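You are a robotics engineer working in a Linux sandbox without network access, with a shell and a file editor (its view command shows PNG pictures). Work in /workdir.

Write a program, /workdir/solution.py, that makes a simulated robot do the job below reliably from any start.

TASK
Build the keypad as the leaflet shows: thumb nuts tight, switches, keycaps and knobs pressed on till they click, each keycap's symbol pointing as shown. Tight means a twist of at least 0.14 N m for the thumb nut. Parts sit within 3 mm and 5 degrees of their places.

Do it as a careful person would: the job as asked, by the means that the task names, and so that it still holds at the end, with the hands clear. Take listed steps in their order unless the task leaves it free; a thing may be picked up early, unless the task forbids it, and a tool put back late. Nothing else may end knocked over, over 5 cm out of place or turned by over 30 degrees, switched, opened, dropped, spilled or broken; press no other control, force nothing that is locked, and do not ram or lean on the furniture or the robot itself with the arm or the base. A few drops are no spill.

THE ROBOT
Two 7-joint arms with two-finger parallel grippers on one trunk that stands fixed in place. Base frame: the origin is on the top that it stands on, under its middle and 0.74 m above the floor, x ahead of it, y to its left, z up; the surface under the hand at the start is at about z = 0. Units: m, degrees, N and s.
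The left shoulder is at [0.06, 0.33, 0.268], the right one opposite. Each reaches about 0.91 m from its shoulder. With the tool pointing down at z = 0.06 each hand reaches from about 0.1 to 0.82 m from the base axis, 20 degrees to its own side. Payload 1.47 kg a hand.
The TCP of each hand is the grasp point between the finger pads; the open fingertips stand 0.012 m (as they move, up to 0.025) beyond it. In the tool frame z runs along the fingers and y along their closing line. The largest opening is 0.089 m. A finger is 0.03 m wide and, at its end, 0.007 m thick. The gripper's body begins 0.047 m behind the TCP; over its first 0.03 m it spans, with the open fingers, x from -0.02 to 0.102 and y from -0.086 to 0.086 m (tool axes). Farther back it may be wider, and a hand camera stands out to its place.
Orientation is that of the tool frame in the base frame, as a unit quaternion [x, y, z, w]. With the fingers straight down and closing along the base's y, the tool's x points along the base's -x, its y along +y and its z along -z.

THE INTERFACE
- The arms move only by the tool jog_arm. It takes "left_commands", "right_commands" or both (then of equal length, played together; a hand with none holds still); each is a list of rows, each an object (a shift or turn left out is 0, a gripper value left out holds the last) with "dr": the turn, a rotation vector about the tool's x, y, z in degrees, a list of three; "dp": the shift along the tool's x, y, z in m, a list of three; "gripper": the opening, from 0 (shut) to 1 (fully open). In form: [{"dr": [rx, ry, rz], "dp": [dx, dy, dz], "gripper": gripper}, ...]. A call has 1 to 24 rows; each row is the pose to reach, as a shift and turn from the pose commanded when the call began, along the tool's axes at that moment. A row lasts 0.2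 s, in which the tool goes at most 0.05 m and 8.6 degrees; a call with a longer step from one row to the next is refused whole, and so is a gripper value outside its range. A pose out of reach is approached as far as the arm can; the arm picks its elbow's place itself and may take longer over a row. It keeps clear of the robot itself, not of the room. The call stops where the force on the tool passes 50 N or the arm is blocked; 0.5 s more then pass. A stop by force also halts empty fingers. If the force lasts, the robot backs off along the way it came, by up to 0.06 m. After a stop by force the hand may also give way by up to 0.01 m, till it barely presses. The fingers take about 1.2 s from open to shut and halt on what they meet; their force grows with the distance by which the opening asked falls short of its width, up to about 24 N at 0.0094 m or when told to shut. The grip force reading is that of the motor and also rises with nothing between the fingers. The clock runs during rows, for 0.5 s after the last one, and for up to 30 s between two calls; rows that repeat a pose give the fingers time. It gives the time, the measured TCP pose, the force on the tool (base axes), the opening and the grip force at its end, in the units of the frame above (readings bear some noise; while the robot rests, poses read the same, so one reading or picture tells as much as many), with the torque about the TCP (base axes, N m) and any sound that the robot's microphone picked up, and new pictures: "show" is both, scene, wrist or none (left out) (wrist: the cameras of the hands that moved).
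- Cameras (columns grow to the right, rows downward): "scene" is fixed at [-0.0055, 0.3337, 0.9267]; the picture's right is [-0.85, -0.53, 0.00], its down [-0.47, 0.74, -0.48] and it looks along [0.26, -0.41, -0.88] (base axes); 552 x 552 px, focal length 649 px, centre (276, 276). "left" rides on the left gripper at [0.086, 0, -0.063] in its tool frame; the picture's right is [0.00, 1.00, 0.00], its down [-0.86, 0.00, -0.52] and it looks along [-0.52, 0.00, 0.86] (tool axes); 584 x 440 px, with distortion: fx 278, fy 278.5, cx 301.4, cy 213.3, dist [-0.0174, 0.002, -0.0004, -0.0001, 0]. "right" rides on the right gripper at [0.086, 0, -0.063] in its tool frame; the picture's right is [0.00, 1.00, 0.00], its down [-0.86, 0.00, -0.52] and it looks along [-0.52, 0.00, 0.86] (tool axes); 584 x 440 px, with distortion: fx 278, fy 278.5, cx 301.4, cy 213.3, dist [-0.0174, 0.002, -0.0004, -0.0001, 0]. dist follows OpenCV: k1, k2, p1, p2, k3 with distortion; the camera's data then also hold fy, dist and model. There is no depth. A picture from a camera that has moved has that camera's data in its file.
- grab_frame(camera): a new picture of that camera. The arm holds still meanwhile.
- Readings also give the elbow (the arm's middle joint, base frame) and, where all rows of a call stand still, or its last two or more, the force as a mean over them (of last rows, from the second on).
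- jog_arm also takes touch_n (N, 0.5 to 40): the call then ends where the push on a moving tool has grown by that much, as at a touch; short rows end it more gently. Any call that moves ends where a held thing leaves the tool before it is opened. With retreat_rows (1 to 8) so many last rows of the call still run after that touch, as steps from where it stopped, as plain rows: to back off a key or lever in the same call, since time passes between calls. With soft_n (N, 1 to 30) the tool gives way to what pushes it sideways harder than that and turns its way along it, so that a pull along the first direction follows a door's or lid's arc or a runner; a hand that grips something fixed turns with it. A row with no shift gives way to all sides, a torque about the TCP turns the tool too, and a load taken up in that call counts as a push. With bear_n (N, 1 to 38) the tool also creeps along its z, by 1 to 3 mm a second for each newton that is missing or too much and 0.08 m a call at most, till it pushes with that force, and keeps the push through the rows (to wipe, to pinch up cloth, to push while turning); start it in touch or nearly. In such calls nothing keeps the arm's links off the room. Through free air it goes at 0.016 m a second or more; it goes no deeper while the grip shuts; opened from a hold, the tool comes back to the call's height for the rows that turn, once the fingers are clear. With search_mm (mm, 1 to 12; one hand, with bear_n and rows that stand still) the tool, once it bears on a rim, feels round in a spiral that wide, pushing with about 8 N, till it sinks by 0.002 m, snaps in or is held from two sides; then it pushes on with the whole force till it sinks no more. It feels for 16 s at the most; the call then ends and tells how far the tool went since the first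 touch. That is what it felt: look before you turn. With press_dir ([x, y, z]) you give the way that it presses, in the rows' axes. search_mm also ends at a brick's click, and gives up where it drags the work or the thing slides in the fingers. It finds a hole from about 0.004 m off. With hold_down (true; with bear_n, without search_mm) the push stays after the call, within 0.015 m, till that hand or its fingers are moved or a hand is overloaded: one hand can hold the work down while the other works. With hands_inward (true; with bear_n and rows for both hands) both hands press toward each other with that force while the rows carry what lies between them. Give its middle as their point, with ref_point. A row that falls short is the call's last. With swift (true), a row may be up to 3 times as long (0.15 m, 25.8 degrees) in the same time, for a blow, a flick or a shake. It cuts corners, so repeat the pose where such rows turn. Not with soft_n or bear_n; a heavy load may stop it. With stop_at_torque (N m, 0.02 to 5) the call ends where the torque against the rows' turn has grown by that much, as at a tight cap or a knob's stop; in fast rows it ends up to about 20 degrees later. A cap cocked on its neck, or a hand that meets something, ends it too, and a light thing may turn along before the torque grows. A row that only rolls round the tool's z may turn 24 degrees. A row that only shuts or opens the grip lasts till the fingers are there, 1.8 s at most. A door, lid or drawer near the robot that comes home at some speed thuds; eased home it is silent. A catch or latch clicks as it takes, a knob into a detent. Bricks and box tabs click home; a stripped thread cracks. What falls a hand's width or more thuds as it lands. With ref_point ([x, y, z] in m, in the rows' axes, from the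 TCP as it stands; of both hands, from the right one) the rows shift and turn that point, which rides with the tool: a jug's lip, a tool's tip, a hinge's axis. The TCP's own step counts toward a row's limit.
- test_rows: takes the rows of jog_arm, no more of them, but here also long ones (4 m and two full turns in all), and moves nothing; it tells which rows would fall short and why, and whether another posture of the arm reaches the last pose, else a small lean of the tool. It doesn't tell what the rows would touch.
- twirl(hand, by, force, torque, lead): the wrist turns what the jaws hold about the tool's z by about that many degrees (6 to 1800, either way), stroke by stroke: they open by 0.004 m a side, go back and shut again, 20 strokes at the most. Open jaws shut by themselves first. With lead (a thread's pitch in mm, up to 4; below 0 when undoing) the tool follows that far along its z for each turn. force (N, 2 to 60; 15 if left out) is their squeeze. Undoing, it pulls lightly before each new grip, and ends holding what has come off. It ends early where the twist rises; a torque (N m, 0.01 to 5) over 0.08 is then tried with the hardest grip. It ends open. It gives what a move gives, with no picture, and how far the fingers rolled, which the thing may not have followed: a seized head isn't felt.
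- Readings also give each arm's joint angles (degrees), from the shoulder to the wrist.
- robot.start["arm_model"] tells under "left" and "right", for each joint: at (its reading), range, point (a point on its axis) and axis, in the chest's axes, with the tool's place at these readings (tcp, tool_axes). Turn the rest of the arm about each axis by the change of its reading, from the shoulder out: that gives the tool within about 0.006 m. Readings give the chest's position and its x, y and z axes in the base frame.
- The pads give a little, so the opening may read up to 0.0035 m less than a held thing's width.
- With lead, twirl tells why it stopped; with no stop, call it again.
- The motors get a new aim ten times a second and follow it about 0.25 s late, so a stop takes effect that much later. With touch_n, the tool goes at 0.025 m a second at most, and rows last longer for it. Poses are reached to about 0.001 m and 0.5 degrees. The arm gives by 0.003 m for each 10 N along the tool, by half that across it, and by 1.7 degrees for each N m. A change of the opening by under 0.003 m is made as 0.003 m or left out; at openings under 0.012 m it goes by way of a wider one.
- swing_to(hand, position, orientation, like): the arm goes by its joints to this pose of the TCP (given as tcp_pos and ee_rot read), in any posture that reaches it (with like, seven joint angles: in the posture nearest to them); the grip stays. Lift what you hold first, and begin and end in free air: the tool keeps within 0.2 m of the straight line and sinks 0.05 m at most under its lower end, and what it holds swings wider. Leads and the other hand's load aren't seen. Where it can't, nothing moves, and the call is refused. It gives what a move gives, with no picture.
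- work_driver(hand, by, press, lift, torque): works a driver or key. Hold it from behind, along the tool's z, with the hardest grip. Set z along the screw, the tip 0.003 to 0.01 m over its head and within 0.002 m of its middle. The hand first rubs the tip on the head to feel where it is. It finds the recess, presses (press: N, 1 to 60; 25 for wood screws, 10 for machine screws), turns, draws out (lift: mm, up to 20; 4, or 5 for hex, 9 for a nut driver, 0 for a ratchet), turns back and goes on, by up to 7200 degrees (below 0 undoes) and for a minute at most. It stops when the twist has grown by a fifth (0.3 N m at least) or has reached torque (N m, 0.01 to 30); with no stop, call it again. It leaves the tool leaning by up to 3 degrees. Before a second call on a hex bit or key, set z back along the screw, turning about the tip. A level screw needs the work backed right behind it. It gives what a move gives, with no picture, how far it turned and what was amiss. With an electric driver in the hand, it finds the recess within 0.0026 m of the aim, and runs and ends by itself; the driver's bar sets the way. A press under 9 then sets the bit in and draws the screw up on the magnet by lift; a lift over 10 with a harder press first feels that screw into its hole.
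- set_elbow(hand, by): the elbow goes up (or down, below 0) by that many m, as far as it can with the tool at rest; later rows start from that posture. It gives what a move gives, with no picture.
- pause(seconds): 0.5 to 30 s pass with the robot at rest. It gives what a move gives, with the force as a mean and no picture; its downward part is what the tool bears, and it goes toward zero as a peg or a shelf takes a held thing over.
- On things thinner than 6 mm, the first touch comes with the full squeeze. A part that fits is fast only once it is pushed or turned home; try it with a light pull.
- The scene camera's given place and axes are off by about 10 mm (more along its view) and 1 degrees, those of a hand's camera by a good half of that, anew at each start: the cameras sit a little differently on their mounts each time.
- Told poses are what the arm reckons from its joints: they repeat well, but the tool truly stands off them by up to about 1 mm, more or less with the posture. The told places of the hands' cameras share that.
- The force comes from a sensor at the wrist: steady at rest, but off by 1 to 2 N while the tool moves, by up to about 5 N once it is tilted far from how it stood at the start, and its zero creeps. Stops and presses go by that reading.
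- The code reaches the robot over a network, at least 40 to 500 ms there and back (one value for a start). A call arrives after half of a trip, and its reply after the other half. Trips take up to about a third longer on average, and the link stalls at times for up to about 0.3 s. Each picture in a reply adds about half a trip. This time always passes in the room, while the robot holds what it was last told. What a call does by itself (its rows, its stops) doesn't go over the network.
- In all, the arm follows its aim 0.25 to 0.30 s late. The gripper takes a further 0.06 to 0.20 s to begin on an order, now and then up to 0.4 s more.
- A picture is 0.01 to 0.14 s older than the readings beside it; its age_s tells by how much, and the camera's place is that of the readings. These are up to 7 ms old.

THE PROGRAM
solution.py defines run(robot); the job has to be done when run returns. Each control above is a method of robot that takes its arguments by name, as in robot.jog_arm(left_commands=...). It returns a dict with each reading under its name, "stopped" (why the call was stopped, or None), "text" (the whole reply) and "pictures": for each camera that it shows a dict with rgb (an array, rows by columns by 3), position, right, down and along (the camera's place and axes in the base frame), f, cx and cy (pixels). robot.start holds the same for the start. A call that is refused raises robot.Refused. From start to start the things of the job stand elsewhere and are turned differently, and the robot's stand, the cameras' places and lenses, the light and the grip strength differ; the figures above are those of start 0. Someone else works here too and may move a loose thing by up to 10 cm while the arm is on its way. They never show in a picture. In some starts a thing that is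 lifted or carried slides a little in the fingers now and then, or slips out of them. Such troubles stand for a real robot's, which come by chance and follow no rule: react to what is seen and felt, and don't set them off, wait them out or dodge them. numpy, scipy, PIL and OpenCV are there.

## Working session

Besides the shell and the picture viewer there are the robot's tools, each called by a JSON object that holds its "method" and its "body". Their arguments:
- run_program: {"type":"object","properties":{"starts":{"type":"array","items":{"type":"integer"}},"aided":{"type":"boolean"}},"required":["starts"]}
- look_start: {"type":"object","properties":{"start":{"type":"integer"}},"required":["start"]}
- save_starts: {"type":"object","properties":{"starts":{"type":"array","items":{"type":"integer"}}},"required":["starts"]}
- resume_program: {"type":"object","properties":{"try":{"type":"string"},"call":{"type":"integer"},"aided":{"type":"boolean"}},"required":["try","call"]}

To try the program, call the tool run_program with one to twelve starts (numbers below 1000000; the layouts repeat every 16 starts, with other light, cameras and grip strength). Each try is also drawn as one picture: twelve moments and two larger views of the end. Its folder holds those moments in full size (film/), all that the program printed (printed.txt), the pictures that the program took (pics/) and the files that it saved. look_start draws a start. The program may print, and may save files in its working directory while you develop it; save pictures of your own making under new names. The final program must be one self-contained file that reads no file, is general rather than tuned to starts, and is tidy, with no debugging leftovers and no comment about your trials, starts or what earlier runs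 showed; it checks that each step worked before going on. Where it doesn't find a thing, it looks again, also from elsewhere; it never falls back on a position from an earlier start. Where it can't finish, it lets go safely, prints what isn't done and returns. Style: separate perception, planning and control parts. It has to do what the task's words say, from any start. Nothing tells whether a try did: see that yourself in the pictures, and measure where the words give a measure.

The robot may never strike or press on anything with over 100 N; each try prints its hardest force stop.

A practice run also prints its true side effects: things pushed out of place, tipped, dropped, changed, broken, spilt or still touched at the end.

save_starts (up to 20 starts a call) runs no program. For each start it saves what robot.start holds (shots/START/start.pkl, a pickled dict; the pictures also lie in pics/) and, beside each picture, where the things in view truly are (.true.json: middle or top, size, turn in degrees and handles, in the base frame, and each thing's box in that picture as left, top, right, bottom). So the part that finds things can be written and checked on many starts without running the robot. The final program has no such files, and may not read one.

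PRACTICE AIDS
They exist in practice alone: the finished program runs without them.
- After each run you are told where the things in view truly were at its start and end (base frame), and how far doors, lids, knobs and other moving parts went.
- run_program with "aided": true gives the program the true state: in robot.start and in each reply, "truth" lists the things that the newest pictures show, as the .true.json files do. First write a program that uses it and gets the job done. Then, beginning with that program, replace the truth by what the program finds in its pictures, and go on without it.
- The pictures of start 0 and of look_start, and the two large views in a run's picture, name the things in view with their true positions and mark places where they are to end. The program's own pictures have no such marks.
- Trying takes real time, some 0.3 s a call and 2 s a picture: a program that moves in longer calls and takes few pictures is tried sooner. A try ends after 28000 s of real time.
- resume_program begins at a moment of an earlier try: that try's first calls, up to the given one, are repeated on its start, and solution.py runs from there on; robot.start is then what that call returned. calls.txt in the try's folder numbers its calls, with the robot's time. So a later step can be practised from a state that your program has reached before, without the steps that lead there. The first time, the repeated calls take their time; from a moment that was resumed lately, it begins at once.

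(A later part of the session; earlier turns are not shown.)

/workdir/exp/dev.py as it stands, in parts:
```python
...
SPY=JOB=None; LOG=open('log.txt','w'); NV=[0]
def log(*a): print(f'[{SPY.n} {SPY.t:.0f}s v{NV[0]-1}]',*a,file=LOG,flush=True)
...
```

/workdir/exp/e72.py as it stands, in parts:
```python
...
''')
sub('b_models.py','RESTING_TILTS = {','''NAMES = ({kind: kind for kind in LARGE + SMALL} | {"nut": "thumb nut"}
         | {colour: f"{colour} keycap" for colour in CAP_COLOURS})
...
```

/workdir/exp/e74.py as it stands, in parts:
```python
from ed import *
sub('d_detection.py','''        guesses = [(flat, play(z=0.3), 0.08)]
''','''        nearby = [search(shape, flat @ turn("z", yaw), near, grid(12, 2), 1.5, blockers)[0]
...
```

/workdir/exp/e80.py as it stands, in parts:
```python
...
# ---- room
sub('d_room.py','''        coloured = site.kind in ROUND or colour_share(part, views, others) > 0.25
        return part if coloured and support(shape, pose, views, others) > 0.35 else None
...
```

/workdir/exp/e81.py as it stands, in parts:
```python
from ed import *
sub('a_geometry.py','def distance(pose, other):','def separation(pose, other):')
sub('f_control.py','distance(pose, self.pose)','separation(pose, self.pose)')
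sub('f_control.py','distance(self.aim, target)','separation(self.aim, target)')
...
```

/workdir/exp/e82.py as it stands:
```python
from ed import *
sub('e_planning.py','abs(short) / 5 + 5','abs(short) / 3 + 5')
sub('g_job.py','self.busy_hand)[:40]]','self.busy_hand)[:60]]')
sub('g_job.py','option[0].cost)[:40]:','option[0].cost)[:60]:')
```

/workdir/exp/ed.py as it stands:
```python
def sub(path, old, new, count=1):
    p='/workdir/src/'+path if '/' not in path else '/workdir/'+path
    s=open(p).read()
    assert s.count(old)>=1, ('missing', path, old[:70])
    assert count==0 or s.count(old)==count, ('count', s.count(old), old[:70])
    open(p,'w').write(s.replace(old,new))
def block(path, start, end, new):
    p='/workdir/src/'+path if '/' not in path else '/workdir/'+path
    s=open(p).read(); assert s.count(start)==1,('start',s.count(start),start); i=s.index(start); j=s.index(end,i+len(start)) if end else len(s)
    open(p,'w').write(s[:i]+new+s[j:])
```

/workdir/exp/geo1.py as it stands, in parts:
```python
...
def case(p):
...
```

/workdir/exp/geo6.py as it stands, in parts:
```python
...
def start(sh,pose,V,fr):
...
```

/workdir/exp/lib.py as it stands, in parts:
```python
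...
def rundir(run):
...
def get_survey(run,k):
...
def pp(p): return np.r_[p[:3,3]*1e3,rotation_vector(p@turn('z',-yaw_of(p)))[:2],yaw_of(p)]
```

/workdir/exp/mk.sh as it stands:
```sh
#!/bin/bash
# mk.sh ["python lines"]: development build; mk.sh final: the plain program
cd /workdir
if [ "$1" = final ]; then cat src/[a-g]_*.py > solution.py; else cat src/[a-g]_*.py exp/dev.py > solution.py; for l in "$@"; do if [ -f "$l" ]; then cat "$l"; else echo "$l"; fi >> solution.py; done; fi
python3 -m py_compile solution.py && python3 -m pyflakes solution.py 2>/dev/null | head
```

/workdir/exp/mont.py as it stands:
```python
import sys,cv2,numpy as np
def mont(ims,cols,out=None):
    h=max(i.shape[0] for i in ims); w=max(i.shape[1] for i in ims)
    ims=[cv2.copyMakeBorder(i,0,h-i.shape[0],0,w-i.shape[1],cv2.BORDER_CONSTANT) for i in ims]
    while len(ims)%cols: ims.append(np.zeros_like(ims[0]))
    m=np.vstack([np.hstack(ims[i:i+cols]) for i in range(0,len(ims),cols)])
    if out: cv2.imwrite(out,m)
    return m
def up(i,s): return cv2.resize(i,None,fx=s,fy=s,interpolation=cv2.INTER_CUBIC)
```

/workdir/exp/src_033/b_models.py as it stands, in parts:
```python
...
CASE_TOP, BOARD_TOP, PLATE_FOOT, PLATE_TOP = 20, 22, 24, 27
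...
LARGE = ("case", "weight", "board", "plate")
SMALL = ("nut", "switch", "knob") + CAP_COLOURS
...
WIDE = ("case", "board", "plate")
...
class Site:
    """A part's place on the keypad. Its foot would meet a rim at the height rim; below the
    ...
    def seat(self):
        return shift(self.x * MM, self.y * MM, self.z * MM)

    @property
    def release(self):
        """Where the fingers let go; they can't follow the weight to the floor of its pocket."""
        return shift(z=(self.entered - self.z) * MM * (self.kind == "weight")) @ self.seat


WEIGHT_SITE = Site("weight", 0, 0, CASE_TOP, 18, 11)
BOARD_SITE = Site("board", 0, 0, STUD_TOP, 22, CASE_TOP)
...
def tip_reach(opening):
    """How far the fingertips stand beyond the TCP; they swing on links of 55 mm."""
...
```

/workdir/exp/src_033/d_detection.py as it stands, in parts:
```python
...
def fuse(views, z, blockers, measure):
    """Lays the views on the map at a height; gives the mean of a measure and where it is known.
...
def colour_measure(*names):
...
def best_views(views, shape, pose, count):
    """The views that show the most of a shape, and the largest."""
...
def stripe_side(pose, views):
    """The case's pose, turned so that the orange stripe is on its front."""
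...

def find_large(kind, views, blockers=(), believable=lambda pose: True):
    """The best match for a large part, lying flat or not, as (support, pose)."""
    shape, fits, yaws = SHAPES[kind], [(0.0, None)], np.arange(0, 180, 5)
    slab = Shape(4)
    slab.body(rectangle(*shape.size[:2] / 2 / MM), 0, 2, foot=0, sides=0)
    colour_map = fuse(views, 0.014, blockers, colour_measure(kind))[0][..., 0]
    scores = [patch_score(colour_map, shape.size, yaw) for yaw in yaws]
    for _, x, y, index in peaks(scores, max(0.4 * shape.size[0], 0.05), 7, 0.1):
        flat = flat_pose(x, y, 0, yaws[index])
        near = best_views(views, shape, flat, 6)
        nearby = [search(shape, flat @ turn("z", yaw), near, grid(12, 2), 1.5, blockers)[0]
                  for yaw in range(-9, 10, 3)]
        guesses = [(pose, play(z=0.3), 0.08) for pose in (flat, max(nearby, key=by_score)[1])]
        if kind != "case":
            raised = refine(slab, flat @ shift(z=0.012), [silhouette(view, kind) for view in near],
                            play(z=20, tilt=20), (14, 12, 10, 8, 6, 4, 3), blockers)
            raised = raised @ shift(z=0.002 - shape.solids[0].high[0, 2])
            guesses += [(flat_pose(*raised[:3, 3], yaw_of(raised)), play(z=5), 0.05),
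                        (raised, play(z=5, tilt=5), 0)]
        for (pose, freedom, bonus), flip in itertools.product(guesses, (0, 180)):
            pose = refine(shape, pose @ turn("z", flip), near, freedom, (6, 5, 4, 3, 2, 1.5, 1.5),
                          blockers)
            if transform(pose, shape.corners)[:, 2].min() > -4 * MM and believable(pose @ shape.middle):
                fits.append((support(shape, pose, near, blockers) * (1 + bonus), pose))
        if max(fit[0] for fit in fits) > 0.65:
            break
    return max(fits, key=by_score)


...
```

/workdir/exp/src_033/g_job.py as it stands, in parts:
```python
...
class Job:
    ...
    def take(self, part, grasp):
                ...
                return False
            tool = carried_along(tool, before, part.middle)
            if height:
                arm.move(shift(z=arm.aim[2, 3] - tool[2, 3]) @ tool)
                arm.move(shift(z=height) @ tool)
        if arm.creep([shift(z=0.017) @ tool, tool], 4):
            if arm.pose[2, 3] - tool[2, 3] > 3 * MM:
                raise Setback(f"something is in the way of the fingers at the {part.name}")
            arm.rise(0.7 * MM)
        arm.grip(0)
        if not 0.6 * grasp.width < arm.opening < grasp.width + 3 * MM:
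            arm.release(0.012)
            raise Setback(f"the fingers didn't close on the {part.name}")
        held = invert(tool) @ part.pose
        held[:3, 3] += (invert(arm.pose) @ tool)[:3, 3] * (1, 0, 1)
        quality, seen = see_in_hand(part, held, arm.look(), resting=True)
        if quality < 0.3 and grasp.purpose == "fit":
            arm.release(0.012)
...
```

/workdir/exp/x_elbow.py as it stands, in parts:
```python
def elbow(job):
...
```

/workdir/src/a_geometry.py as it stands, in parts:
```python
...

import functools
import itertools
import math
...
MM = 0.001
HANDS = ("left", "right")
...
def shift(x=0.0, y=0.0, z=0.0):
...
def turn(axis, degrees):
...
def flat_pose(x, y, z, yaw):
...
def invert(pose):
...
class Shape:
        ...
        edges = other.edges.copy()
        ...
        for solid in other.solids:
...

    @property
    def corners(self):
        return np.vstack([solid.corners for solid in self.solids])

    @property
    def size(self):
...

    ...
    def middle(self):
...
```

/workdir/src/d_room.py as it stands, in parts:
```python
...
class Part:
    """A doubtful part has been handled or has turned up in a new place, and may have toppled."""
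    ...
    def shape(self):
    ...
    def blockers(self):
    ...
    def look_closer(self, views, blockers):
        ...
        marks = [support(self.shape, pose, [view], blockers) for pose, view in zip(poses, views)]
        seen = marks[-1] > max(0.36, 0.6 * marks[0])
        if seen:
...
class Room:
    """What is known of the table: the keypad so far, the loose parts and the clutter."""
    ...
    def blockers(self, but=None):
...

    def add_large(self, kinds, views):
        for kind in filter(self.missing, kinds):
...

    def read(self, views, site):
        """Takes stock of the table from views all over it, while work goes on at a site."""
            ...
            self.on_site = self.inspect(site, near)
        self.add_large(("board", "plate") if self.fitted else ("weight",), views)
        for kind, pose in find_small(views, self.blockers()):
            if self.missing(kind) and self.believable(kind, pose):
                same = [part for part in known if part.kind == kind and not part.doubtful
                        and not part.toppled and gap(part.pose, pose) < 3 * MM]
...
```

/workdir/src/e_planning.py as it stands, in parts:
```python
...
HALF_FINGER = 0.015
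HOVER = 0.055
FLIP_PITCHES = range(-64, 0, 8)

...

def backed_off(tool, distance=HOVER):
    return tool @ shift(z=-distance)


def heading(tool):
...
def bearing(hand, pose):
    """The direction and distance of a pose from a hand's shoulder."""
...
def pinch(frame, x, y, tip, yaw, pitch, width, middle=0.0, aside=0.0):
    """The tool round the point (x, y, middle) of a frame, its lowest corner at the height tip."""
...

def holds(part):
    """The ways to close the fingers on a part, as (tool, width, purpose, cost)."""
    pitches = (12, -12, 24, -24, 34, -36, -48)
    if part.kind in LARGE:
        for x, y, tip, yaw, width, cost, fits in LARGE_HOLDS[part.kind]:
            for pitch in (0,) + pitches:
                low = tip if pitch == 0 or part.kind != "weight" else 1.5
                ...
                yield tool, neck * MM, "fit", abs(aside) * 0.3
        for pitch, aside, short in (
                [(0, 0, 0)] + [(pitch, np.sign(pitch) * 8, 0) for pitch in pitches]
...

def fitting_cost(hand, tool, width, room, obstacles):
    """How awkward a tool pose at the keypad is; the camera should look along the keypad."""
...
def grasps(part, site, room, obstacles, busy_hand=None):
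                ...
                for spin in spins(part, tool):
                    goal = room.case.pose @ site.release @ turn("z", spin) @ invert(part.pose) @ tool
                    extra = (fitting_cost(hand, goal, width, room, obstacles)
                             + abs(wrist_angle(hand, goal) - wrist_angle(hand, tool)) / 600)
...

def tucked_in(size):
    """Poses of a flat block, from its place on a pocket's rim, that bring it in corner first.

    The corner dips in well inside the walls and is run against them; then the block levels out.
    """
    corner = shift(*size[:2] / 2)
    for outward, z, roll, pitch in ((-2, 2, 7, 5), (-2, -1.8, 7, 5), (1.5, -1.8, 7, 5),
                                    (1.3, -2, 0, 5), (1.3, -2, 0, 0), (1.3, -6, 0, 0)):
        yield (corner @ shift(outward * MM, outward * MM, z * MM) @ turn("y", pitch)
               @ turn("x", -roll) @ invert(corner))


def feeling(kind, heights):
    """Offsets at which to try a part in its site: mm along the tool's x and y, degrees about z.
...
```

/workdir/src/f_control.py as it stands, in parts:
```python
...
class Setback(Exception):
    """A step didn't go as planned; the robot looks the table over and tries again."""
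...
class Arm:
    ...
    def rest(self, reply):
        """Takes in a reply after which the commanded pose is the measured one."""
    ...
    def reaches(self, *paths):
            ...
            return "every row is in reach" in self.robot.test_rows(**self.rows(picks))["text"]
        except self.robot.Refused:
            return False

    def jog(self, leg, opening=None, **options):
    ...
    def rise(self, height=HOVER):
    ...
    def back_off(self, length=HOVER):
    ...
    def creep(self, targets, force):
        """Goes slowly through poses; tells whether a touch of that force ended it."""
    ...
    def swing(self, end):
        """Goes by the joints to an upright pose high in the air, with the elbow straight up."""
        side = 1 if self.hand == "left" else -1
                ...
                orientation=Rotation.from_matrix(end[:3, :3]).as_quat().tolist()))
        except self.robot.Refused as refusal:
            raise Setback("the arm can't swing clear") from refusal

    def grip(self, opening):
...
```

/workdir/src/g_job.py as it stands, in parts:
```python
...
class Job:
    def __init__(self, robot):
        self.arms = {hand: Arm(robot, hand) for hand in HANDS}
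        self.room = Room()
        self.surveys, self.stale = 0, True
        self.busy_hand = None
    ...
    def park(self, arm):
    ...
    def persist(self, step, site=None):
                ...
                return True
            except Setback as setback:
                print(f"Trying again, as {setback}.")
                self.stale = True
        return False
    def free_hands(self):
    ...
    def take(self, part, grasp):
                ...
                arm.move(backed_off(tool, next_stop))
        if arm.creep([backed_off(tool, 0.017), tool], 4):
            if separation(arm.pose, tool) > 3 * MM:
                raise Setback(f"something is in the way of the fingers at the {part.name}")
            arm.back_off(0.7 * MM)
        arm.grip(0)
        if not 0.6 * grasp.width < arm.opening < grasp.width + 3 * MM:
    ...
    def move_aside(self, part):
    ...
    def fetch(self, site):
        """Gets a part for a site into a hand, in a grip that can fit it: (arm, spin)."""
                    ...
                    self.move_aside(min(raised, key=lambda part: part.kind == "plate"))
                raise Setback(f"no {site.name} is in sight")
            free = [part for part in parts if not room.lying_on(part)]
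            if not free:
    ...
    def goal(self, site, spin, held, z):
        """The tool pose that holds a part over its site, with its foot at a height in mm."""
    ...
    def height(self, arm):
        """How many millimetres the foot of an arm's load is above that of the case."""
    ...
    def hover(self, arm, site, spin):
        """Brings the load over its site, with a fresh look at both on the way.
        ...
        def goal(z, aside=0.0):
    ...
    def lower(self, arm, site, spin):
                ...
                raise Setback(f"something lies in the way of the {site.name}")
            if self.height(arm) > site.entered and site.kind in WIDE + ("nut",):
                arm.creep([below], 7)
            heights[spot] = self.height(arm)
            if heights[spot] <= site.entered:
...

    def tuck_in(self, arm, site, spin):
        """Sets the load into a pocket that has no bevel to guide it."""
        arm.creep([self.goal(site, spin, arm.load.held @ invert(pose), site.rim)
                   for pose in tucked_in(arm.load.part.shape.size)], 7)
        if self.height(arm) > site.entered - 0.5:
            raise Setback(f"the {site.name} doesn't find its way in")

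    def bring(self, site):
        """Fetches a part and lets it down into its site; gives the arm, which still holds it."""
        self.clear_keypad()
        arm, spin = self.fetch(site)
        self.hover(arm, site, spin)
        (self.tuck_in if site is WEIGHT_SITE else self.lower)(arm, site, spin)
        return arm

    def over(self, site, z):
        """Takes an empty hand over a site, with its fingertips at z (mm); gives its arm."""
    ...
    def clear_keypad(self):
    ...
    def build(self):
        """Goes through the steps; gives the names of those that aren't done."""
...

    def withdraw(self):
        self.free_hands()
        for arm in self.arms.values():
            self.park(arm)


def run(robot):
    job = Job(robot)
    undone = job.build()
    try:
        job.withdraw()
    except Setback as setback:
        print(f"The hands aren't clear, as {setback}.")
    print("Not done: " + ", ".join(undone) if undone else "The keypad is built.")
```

{"method": "run_program", "body": {"starts": [0], "aided": true}}

```text
start 0: the program ran to its end; ended at 103 s after 182 calls; force stops 0; side effects: none; picture: runs/037_start0/film.png
truly, at the start (base frame, m): keypad case middle [0.28, -0.07, 0.017], turned -84.0 degrees; brass weight middle [0.102, 0.217, 0.005], turned -28.0 degrees; circuit board middle [0.421, -0.162, 0.027], turned 80.0 degrees; switch plate middle [0.44, -0.163, 0.016], turned -89.0 degrees; thumb nut middle [0.362, -0.013, 0.007], turned 139.0 degrees; thumb nut middle [0.197, -0.23, 0.007], turned 1.0 degrees; key switch middle [0.369, 0.048, 0.008], turned -96.0 degrees; key switch middle [0.151, -0.056, 0.008], turned 3.0 degrees; key switch middle [0.375, 0.257, 0.008], turned -97.0 degrees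; key switch middle [0.196, -0.059, 0.008], turned -4.0 degrees; key switch middle [0.207, 0.239, 0.008], turned -131.0 degrees; key switch middle [0.232, 0.101, 0.008], turned 145.0 degrees; red keycap middle [0.374, -0.082, 0.006], turned 68.0 degrees; green keycap middle [0.104, -0.261, 0.006], turned 126.0 degrees; yellow keycap middle [0.286, -0.21, 0.006], turned 85.0 degrees; white keycap middle [0.369, -0.3, 0.006], turned 14.0 degrees
truly, at the end (base frame, m): keypad case middle [0.28, -0.07, 0.017], turned -84.0 degrees; circuit board middle [0.421, -0.162, 0.027], turned 80.0 degrees; switch plate middle [0.44, -0.163, 0.016], turned -89.0 degrees; thumb nut middle [0.362, -0.013, 0.007], turned 139.0 degrees; thumb nut middle [0.197, -0.23, 0.007], turned 1.0 degrees; key switch middle [0.369, 0.048, 0.008], turned -96.0 degrees; key switch middle [0.151, -0.056, 0.008], turned 3.0 degrees; key switch middle [0.375, 0.257, 0.008], turned -97.0 degrees; key switch middle [0.196, -0.059, 0.008], turned -4.0 degrees; key switch middle [0.207, 0.239, 0.008], turned -131.0 degrees; key switch middle [0.232, 0.101, 0.008], turned 145.0 degrees; red keycap middle [0.374, -0.082, 0.006], turned 68.0 degrees; green keycap middle [0.104, -0.261, 0.006], turned 126.0 degrees; yellow keycap middle [0.286, -0.21, 0.006], turned 85.0 degrees; white keycap middle [0.369, -0.3, 0.006], turned 14.0 degrees; blue keycap middle [0.282, -0.336, 0.006], turned -161.0 degrees
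The keypad is built.
```

```bash
cd /workdir; grep "yaw" runs/037_start0/log.txt | cut -c1-200
```

```text
[6 12s v-1] yaw 217 pitch 24 True 20:94 24:95 28:101 32:101 36:101 40:103 45:105 50:107 60:107 70:107 span 0.119
[8 16s v-1] yaw 217 pitch 34 True 20:92 24:95 28:98 32:101 36:103 40:106 45:109 50:109 60:109 70:109 span 0.162
[10 19s v-1] yaw 217 pitch 40 True 20:92 24:95 28:99 32:102 36:105 40:109 45:110 50:110 60:110 70:110 span 0.187
[12 23s v-1] yaw 217 pitch 46 True 20:92 24:96 28:100 32:104 36:109 40:111 45:111 50:111 60:111 70:111 span 0.211
[18 32s v-1] yaw 237 pitch 34 True 20:86 24:88 28:91 32:94 36:97 40:99 45:103 50:103 60:103 70:103 span 0.165
[20 36s v-1] yaw 237 pitch 40 True 20:86 24:88 28:92 32:96 36:99 40:102 45:104 50:104 60:104 70:104 span 0.191
[26 48s v-1] yaw 37 pitch -36 True 20:105 24:105 28:105 32:105 36:105 40:107 45:110 50:110 60:110 70:110 span 0.170
[28 52s v-1] yaw 37 pitch -48 True 20:92 24:97 28:101 32:105 36:110 40:112 45:112 50:112 60:112 70:112 span 0.219
[30 56s v-1] yaw 37 pitch -60 True 20:92 24:99 28:106 32:112 36:112 40:112 45:112 50:112 60:112 70:112 span 0.266
[36 72s v-1] yaw 77 pitch -48 True 20:84 24:88 28:93 32:98 36:103 40:106 45:106 50:106 60:106 70:106 span 0.219
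[38 76s v-1] yaw 77 pitch -60 True 20:85 24:92 28:99 32:106 36:107 40:107 45:107 50:107 60:107 70:107 span 0.266
[44 86s v-1] yaw 127 pitch -48 True 20:103 24:103 28:105 32:108 36:110 40:111 45:111 50:111 60:111 70:111 span 0.178
[46 90s v-1] yaw 127 pitch -60 True 20:early 24:early 28:early 32:early 36:early 40:early 45:early 50:early 60:early 70:early span 0.226
```

```bash
cd /workdir; cat exp/feel.py; python3 exp/feel.py '033_*' 'switch|knob' | cut -c1-200 | awk 'length($0)>60' | head -40
```

```text
import re,sys,glob,collections,numpy as np
# feel.py runs-glob : heights of the feeling tries for each fitted part
D=collections.defaultdict(list)
for f in sorted(glob.glob('/workdir/runs/%s/log.txt'%sys.argv[1])):
    kind=None; seq=None
    for l in open(f):
        m=re.search(r"STEP \d+ \w+ \('(\w+)'",l)
        if m: kind=m.group(1); kind='cap' if kind in('red','green','yellow','white','blue','purple') else kind
        if 'inhand' in l and ' air ' in l:
            if seq is None or seq[1]: seq=[f.split('/')[-2],[],[]]; D[kind].append(seq)
        m=re.search(r"'touch_n': ([23])\}.* part \[(.*?)\]",l)
        if m and seq is not None and not seq[2]: seq[1].append(float(m.group(2).split()[2]))
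        if seq and seq[1] and ('PRESSED' in l or 'SETBACK' in l or 'twirl' in l or 'STEP' in l): seq[2].append(l.split(']',1)[1].strip()[:40])
for k,v in D.items():
    n=[len(s[1]) for s in v if s[1]]; print(k,len(n),'tries',sorted(collections.Counter(n).items()))
    if len(sys.argv)>2 and re.match(sys.argv[2],k or ''):
        for s in v:
            if s[1]: print('   ',s[0],' '.join('%.1f'%h for h in s[1]),s[2][:2])
switch 46 tries [(1, 25), (2, 8), (3, 6), (5, 2), (6, 1), (8, 1), (10, 1), (11, 1), (19, 1)]
    033_start0 23.1 ['PRESSED 22 True', "STEP 9 click_on ('switch', -24, 18) call"]
    033_start0 22.6 ['PRESSED 22 True', "STEP 10 click_on ('switch', 4, 18) call "]
    033_start0 24.8 23.2 ['PRESSED 22 True', "STEP 11 click_on ('switch', -52, -18) ca"]
    033_start0 22.7 ['PRESSED 22 True', "STEP 12 click_on ('switch', -24, -18) ca"]
    033_start0 23.0 ['PRESSED 22 True', "STEP 13 click_on ('switch', 4, -18) call"]
    033_start0 24.8 24.2 ['PRESSED 22 True', "STEP 14 click_on ('red', -52, 18) call 5"]
    033_start11 22.8 ['PRESSED 22 True', "STEP 9 click_on ('switch', -24, 18) call"]
    033_start11 23.2 ['PRESSED 22 True', "STEP 10 click_on ('switch', 4, 18) call "]
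    033_start11 25.7 25.9 23.4 ['PRESSED 22 True', "STEP 11 click_on ('switch', -52, -18) ca"]
    033_start11 22.8 ['PRESSED 22 True', "STEP 12 click_on ('switch', -24, -18) ca"]
    033_start11 25.1 23.1 ['PRESSED 22 True', "STEP 13 click_on ('switch', 4, -18) call"]
    033_start11 23.0 ['PRESSED 22 True', "STEP 14 click_on ('red', -52, 18) call 5"]
    033_start14 26.1 26.9 26.1 25.0 23.4 ['PRESSED 22 True', "STEP 9 click_on ('switch', -24, 18) call"]
    033_start14 23.4 ['PRESSED 22 True', "STEP 10 click_on ('switch', 4, 18) call "]
    033_start14 24.1 ['PRESSED 22 True', "STEP 11 click_on ('switch', -52, -18) ca"]
    033_start14 24.1 ['PRESSED 22 True', "STEP 12 click_on ('switch', -24, -18) ca"]
    033_start14 25.2 24.0 ['PRESSED 22 True', "STEP 13 click_on ('switch', 4, -18) call"]
    033_start14 22.4 ['PRESSED 22 True', "STEP 14 click_on ('red', -52, 18) call 4"]
    033_start15 25.2 22.7 ['PRESSED 22 True', "STEP 9 click_on ('switch', -24, 18) call"]
    033_start15 22.6 ['PRESSED 22 True', "STEP 10 click_on ('switch', 4, 18) call "]
    033_start15 22.9 ['PRESSED 22 True', "STEP 11 click_on ('switch', -52, -18) ca"]
    033_start15 24.5 26.2 22.8 ['PRESSED 22 True', "STEP 12 click_on ('switch', -24, -18) ca"]
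    033_start15 24.2 ['PRESSED 22 True', "STEP 13 click_on ('switch', 4, -18) call"]
    033_start15 24.7 24.7 23.0 ['PRESSED 22 True', "STEP 14 click_on ('red', -52, 18) call 5"]
    033_start4 23.3 ['PRESSED 22 True', "STEP 9 click_on ('switch', -24, 18) call"]
    033_start4 22.9 ['PRESSED 22 True', "STEP 10 click_on ('switch', 4, 18) call "]
    033_start4 24.4 24.9 24.9 24.6 24.8 22.8 ['PRESSED 22 True', "STEP 11 click_on ('switch', -52, -18) ca"]
    033_start4 24.9 22.9 ['PRESSED 22 True', "STEP 12 click_on ('switch', -24, -18) ca"]
    033_start4 22.5 ['PRESSED 22 True', "STEP 13 click_on ('switch', 4, -18) call"]
    033_start4 23.2 ['PRESSED 22 True', "STEP 14 click_on ('red', -52, 18) call 6"]
    033_start5 25.3 25.4 23.4 ['PRESSED 22 True', "STEP 9 click_on ('switch', -24, 18) call"]
    033_start5 22.6 ['PRESSED 22 True', "STEP 10 click_on ('switch', 4, 18) call "]
    033_start5 25.5 26.0 23.4 ['PRESSED 22 True', "STEP 11 click_on ('switch', -52, -18) ca"]
    033_start5 24.9 23.0 ['PRESSED 22 True', "STEP 12 click_on ('switch', -24, -18) ca"]
    033_start6 25.6 25.4 26.9 25.2 26.1 25.3 25.8 25.6 26.2 25.4 23.4 ['PRESSED 22 True', "STEP 9 click_on ('switch', -24, 18) call"]
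    033_start6 23.2 ['PRESSED 22 True', "STEP 10 click_on ('switch', 4, 18) call "]
    033_start6 25.4 26.6 25.4 26.4 23.3 ['PRESSED 22 True', "STEP 11 click_on ('switch', -52, -18) ca"]
    033_start6 23.1 ['PRESSED 22 True', "STEP 12 click_on ('switch', -24, -18) ca"]
    033_start6 25.1 23.1 ['PRESSED 22 True', "STEP 13 click_on ('switch', 4, -18) call"]
```

```bash
cd /workdir; cp -r src exp/src_037; cd exp; cat > e38.py <<'EOF'
from ed import *
# weight
block('e_planning.py','def tucked_in(size):','def feeling(',
'''def tucked_in(size):
    """Poses of a flat block, from its place on a pocket's rim, that bring one end of it in.

    A corner dips in well inside the walls and is run against them; then the block levels out.
    """
    corner = shift(*size[:2] / 2)
    for outward, z, roll, pitch in ((-2, 2, 7, 5), (-2, -1.8, 7, 5), (1.3, -1.8, 7, 5),
                                    (1, -2, 0, 5), (0.7, -2.5, 0, 2)):
        yield (corner @ shift(outward * MM, outward * MM, z * MM) @ turn("y", pitch)
               @ turn("x", -roll) @ invert(corner))


''')
block('g_job.py','    def tuck_in(self, arm, site, spin):','    def bring(',
'''    def tuck_in(self, arm, site, spin):
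        """Sets one end of the load into a pocket that has no bevel to guide it, lets go, and
        nudges it from either side so that the other end drops in too."""
        load = arm.load
        arm.creep([self.goal(site, spin, load.held @ invert(pose), site.rim)
                   for pose in tucked_in(load.part.shape.size)], 7)
        if self.height(arm) > site.rim + 3:
            raise Setback(f"something lies in the way of the {site.name}")
        arm.release(0.007)
        tips = (invert(load.held) @ shift(z=tip_reach(arm.opening)))[2, 3] / MM
        skimming = self.goal(site, spin, load.held, site.rim + 1.5 - tips)
        arm.creep([skimming @ shift(y=side * MM) for side in (0, 5.5, -5.5, 0)], 4)

''')
sub('g_job.py','''            if self.height(arm) > site.entered and site.kind in WIDE + ("nut",):
                arm.creep([below], 7)
''','''            on_bevel = site.kind == "switch" and self.height(arm) < site.rim - 1
            if self.height(arm) > site.entered and (on_bevel or site.kind in WIDE + ("nut",)):
                arm.creep([below], 7)
''')
block('g_job.py','    def bring(self, site):','    def over(',
'''    def bring(self, site):
        """Fetches a part and lets it down into its site; gives the arm."""
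        self.clear_keypad()
        arm, spin = self.fetch(site)
        self.hover(arm, site, spin)
        (self.tuck_in if site is WEIGHT_SITE else self.lower)(arm, site, spin)
        return arm

''')
block('b_models.py','''
    @property
    def release(self):''','\n\nWEIGHT_SITE','')
sub('b_models.py','Site("weight", 0, 0, CASE_TOP, 18, 11)','Site("weight", 0, 0, CASE_TOP, 18, 11)')
sub('e_planning.py','''                    goal = room.case.pose @ site.release @ turn("z", spin) @ invert(part.pose) @ tool
''','''                    goal = room.case.pose @ site.entry @ turn("z", spin) @ invert(part.pose) @ tool
''')
sub('b_models.py','''        return shift(self.x * MM, self.y * MM, self.z * MM)
''','''        return shift(self.x * MM, self.y * MM, self.z * MM)

    @property
    def entry(self):
        """Where the fingers let go; they can't follow the weight to the floor of its pocket."""
        return shift(z=(self.entered - self.z) * MM * (self.kind == "weight")) @ self.seat
''')
# leaning grips
sub('e_planning.py','''def backed_off(tool, distance=HOVER):
    return tool @ shift(z=-distance)
''','''def backed_off(tool, distance=HOVER):
    """A tool drawn back; one that leans first slides out a little, from under what it leans off."""
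    return shift(*-0.008 * tool[:2, 2]) @ tool @ shift(z=-distance)
''')
block('e_planning.py','''        for pitch, aside, short in (''','''def fitting_cost(''',
'''        for pitch, side, short, cost in loose_pinches(square):
            x, y = -side * short * MM * turn("z", yaw)[:2, 0]
            tool = pinch(frame, x, y, MM, yaw, pitch, width, MM, side * HALF_FINGER)
            yield tool, width, "move", cost


''')
sub('e_planning.py','''def holds(part):
    """The ways to close the fingers on a part, as (tool, width, purpose, cost)."""
    pitches = (12, -12, 24, -24, 34, -36, -48)
''','''def loose_pinches(square):
    """Ways to pinch a small part that lies in a tight place, as (pitch, side, short, cost).

    The fingers' lowest corner, on that side, stays so many millimetres short of the part's middle.
    """
    yield 0, 1, 15, 5 * (not square)
    for side, short in itertools.product((1, -1), (7, 3.5) if square else ()):
        yield 0, side, short, (10 - short) / 3
    for pitch, bare in itertools.product(LEANS, (1.5, 4, 6) if square else (1.5,)):
        short = bare / np.tan(np.radians(abs(pitch)))
        if short < 10:
            yield pitch, np.sign(pitch), short, abs(pitch) / 30 + bare ** 2 / 10 + 5 * (not square)


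def holds(part):
    """The ways to close the fingers on a part, as (tool, width, purpose, cost)."""
''')
sub('e_planning.py','for pitch in (0,) + pitches:','for pitch in (0,) + LEANS:')
sub('e_planning.py','FLIP_PITCHES = ','LEANS = (12, -12, 24, -24, 34, -36, -48, -58)\nFLIP_PITCHES = ')
sub('g_job.py','if arm.creep([backed_off(tool, 0.017), tool], 4):','if arm.creep([backed_off(tool, 0.017), backed_off(tool, 0), tool], 4):')
sub('g_job.py','            arm.back_off(0.7 * MM)\n','            arm.rise(0.7 * MM)\n')
# swing
sub('f_control.py','''        """Goes by the joints to an upright pose high in the air, with the elbow straight up."""''',
'''        """Goes by the joints to an upright pose in the air; failing that, it raises its elbow."""''')
sub('f_control.py','''        except self.robot.Refused as refusal:
            raise Setback("the arm can't swing clear") from refusal
''','''        except self.robot.Refused:
            self.rest(self.robot.set_elbow(hand=self.hand, by=0.3))
''')
sub('g_job.py','''        self.room = Room()
        self.surveys,''','''        self.room, self.troubles = Room(), (Setback, robot.Refused)
        self.surveys,''')
sub('g_job.py','''            except Setback as setback:
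                print(f"Trying again, as {setback}.")
''','''            except self.troubles as trouble:
                print(f"Trying again, as {trouble}.")
''')
block('g_job.py','    def withdraw(self):',None,
'''    def withdraw(self):
        """Lets go of all, if need be right where the hand is, and takes the hands away."""
        with contextlib.suppress(*self.troubles):
            self.free_hands()
        for arm in self.arms.values():
            with contextlib.suppress(*self.troubles):
                if arm.load:
                    arm.creep([shift(z=-arm.aim[2, 3]) @ arm.aim], 2)
                    arm.release(0.012)
                    arm.rise()
                self.park(arm)


def run(robot):
    job = Job(robot)
    undone = job.build()
    job.withdraw()
    print("Not done: " + ", ".join(undone) if undone else "The keypad is built.")
''')
sub('a_geometry.py','import functools\n','import contextlib\nimport functools\n')
# perception
sub('d_room.py','seen = marks[-1] > max(0.36, 0.6 * marks[0])','seen = marks[-1] > (0.33 if self.kind in LARGE else max(0.36, 0.6 * marks[0]))')
sub('d_detection.py','''def find_large(kind, views, blockers=(), believable=lambda pose: True):
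    """The best match for a large part, lying flat or not, as (support, pose)."""''',
'''def find_large(kind, views, blockers=(), believable=lambda pose: True, floor=0.0):
    """The best match for a large part that lies, flat or not, near a height: (support, pose)."""''')
sub('d_detection.py','colour_map = fuse(views, 0.014, blockers, colour_measure(kind))[0][..., 0]','colour_map = fuse(views, floor + 0.014, () if floor else blockers, colour_measure(kind))[0][..., 0]')
sub('d_detection.py','flat = flat_pose(x, y, 0, yaws[index])\n        near = best_views(views, shape, flat, 6)','flat = flat_pose(x, y, floor, yaws[index])\n        near = best_views(views, shape, flat, 6)')
block('d_room.py','    def add_large(self, kinds, views):','    def read(',
'''    def add_large(self, kinds, views, floor=0.0):
        for kind in filter(self.missing, kinds):
            quality, pose = find_large(kind, views, self.blockers(),
                                       functools.partial(self.believable, kind), floor)
            if quality > 0.5 and kind == "case":
                self.case = Part(kind, stripe_side(pose, views))
            elif quality > 0.5:
                self.loose.append(Part(kind, pose))

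''')
sub('d_room.py','''        self.add_large(("board", "plate") if self.fitted else ("weight",), views)
''','''        self.add_large(("board", "plate") if self.fitted else ("weight",), views)
        if self.case and site and site.kind in LARGE:
            self.add_large((site.kind,), views, CASE_TOP * MM)
''')
sub('g_job.py','''                raise Setback(f"no {site.name} is in sight")
''','''                room.mirages = [mirage for mirage in room.mirages if mirage[0] != site.kind]
                raise Setback(f"no {site.name} is in sight")
''')
EOF
python3 e38.py; cd ..; exp/mk.sh; grep -n "weight" runs/036_start*/log.txt | grep -i "slip\|no weight" | cut -c1-150; grep -n "SURVEY" runs/036_start5/log.txt runs/036_start14/log.txt | cut -c1-200
```

```text
runs/036_start11/log.txt:29:[112 162s v24] SETBACK no weight is in sight
runs/036_start6/log.txt:71:[173 261s v34] SETBACK the weight slipped out of the fingers
runs/036_start6/log.txt:83:[267 404s v59] SETBACK no weight is in sight
runs/036_start6/log.txt:93:[337 501s v78] SETBACK no weight is in sight
runs/036_start5/log.txt:2:[52 63s v15] SURVEY 1 cpu 43 views 16 mem 408 case [140.8  105.27   0.36  62.82] missing {} odd [('board', array([425.33, 236.87,  10.93,  -6.09,  -0.  , 120.16])), ('plate',
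runs/036_start5/log.txt:10:[123 190s v34] SURVEY 2 cpu 22 views 16 mem 410 case [216.81 110.21   0.57  -0.16] missing {} odd [('board', array([425.4 , 237.01,   9.97,  -5.84,  -0.15, 120.15])), ('plat
runs/036_start5/log.txt:78:[283 500s v67] SURVEY 3 cpu 27 views 16 mem 411 case [219.48 111.69   0.79   0.01] missing {} odd [('board', array([425.9 , 237.05,  10.09,  -5.86,  -0.32, 120.18])), ('plat
runs/036_start14/log.txt:2:[52 50s v15] SURVEY 1 cpu 43 views 16 mem 406 case [244.87 -36.53  -0.04 -90.79] missing {} odd [('plate', array([ 379.73, -116.08,   13.04,   -0.  ,   -0.  , -100.95]))]
runs/036_start14/log.txt:9:[124 188s v35] SURVEY 2 cpu 27 views 16 mem 406 case [244.75 -36.69  -0.72 -90.7 ] missing {} odd [('plate', array([ 380.21, -116.06,   13.4 ,   -0.  ,   -0.  , -101.  ]))]
```

```bash
cd /workdir; cat > exp/t38.py <<'EOF'
from lib import *
import os
for run,k in (('036_start6',3),('036_start6',4),('036_start11',2)):
    if not os.path.exists(f'{rundir(run)}/survey{k}.pkl'): continue
    room,V,lens=get_survey(run,k); t=time.time()
    for floor in (0,0.02):
        q,p=find_large('weight',V,room.blockers(),floor=floor)
        print(run,k,floor,'%.2f'%q,p is not None and pp(invert(room.case.pose)@p),'%.0fs'%(time.time()-t))
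    print([ (t['name'],t['centre'],t['yaw'],t['tilt']) for v in V for t in v.d['truth'] or [] if 'weight' in t['name']][:1], pp(room.case.pose))
# the empty pocket and a board must not be taken for a weight / board on the case
for run in ('033_start0','033_start4','033_start8'):
    room,V,lens=get_survey(run,1)
    print(run,[(k,round(find_large(k,V,room.blockers(),floor=0.02)[0],2)) for k in ('weight','board','plate')])
EOF
cd exp; python3 t38.py; grep -n "SURVEY" ../runs/036_start6/log.txt ../runs/036_start11/log.txt | cut -c1-140
```

```text
036_start6 3 0 0.22 [194.48 280.41  16.52  -8.21  17.01  18.4 ] 4s
036_start6 3 0.02 0.91 [   1.48    4.57   20.43    0.     -0.   -177.83] 8s
[('brass weight', [0.285, 0.05, 0.025], -88.0, 0)] [280.19  52.1   -0.01   0.     0.   -89.72]
036_start11 2 0 0.53 [-590.79 -133.09   -0.01   -0.     -0.   -179.57] 12s
036_start11 2 0.02 0.82 [-249.93   66.53    1.51   -2.55   -0.51  179.3 ] 18s
[('brass weight', [0.379, 0.177, 0.005], -90.0, 0)] [314.66 -73.9   -0.2    0.    -0.   -89.14]
033_start0 [('weight', np.float64(0.4)), ('board', np.float64(0.68)), ('plate', np.float64(0.36))]
033_start4 [('weight', np.float64(0.72)), ('board', np.float64(0.42)), ('plate', np.float64(0.66))]
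033_start8 [('weight', np.float64(0.78)), ('board', np.float64(0.83)), ('plate', np.float64(0.38))]
../runs/036_start6/log.txt:2:[52 52s v15] SURVEY 1 cpu 65 views 16 mem 408 case [282.88  48.91   0.17 -90.85] missing {} odd [('board', arra
../runs/036_start6/log.txt:75:[248 372s v56] SURVEY 2 cpu 36 views 16 mem 408 case [280.28  52.06  -0.1  -89.77] missing {} odd [('board', a
../runs/036_start6/log.txt:85:[319 454s v75] SURVEY 3 cpu 21 views 16 mem 408 case [280.19  52.1   -0.01 -89.72] missing {} odd [('plate', a
../runs/036_start11/log.txt:2:[53 54s v15] SURVEY 1 cpu 58 views 16 mem 410 case [314.56 -74.09   0.03 -89.1 ] missing {'weight': 1} odd [('
../runs/036_start11/log.txt:33:[183 251s v46] SURVEY 2 cpu 28 views 16 mem 415 case [314.66 -73.9   -0.2  -89.14] missing {} odd [('plate', 
../runs/036_start11/log.txt:39:[245 313s v64] SURVEY 3 cpu 22 views 16 mem 415 case [314.49 -73.98  -0.15 -89.07] missing {} odd [('plate', 
```

```bash
cd /workdir/exp; cat > e38b.py <<'EOF'
from ed import *
block('d_room.py','    def add_large(self, kinds, views, floor=0.0):','            if quality > 0.5 and kind == "case":',
'''    def add_large(self, kinds, views, floors=(0.0,)):
        for kind in filter(self.missing, kinds):
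            believable = functools.partial(self.believable, kind)
            quality, pose = max((find_large(kind, views, self.blockers(), believable, floor)
                                 for floor in floors), key=by_score)
''')
sub('d_room.py','''        self.add_large(("board", "plate") if self.fitted else ("weight",), views)
        if self.case and site and site.kind in LARGE:
            self.add_large((site.kind,), views, CASE_TOP * MM)
''','''        self.add_large(("board", "plate") if self.fitted else ("weight",), views,
                       (0.0, CASE_TOP * MM) if site else (0.0,))
''')
EOF
python3 e38b.py; cat > x_near.py <<'EOF'
def _near(job):
    room=job.room; rng=np.random.default_rng(int(abs(SPY.start['left_tcp_pos'][0])*1e4)+int(time.time())%1000)
    def near(_):
        while True:
            P=[p for p in room.loose if p.kind in SMALL and min(bearing(h,p.pose)[1] for h in HANDS)<0.16]
            if not P: return
            log('NEAR',P[0].kind,[np.array(bearing(h,P[0].pose))*(1,1e3) for h in HANDS])
            job.move_aside(P[0])
    tuck=job.tuck_in; n=[0]
    def wrong(arm,site,spin):
        e=rng.uniform(-1,1,3)*(1.2,1.2,1.3)*(n[0]==0); n[0]+=1; log('TUCK',e)
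        arm.load.held=arm.load.held@invert(flat_pose(e[0]*MM,e[1]*MM,0,e[2])); tuck(arm,site,spin)
    job.tuck_in=wrong
    job.steps=lambda:[('case',job.place_case,None),('near',near,None),('w',job.lay_in,WEIGHT_SITE)]
EXPERIMENT=_near
EOF
cd ..; exp/mk.sh exp/x_near.py ATTEMPTS=3
```

```text
(no output)
```

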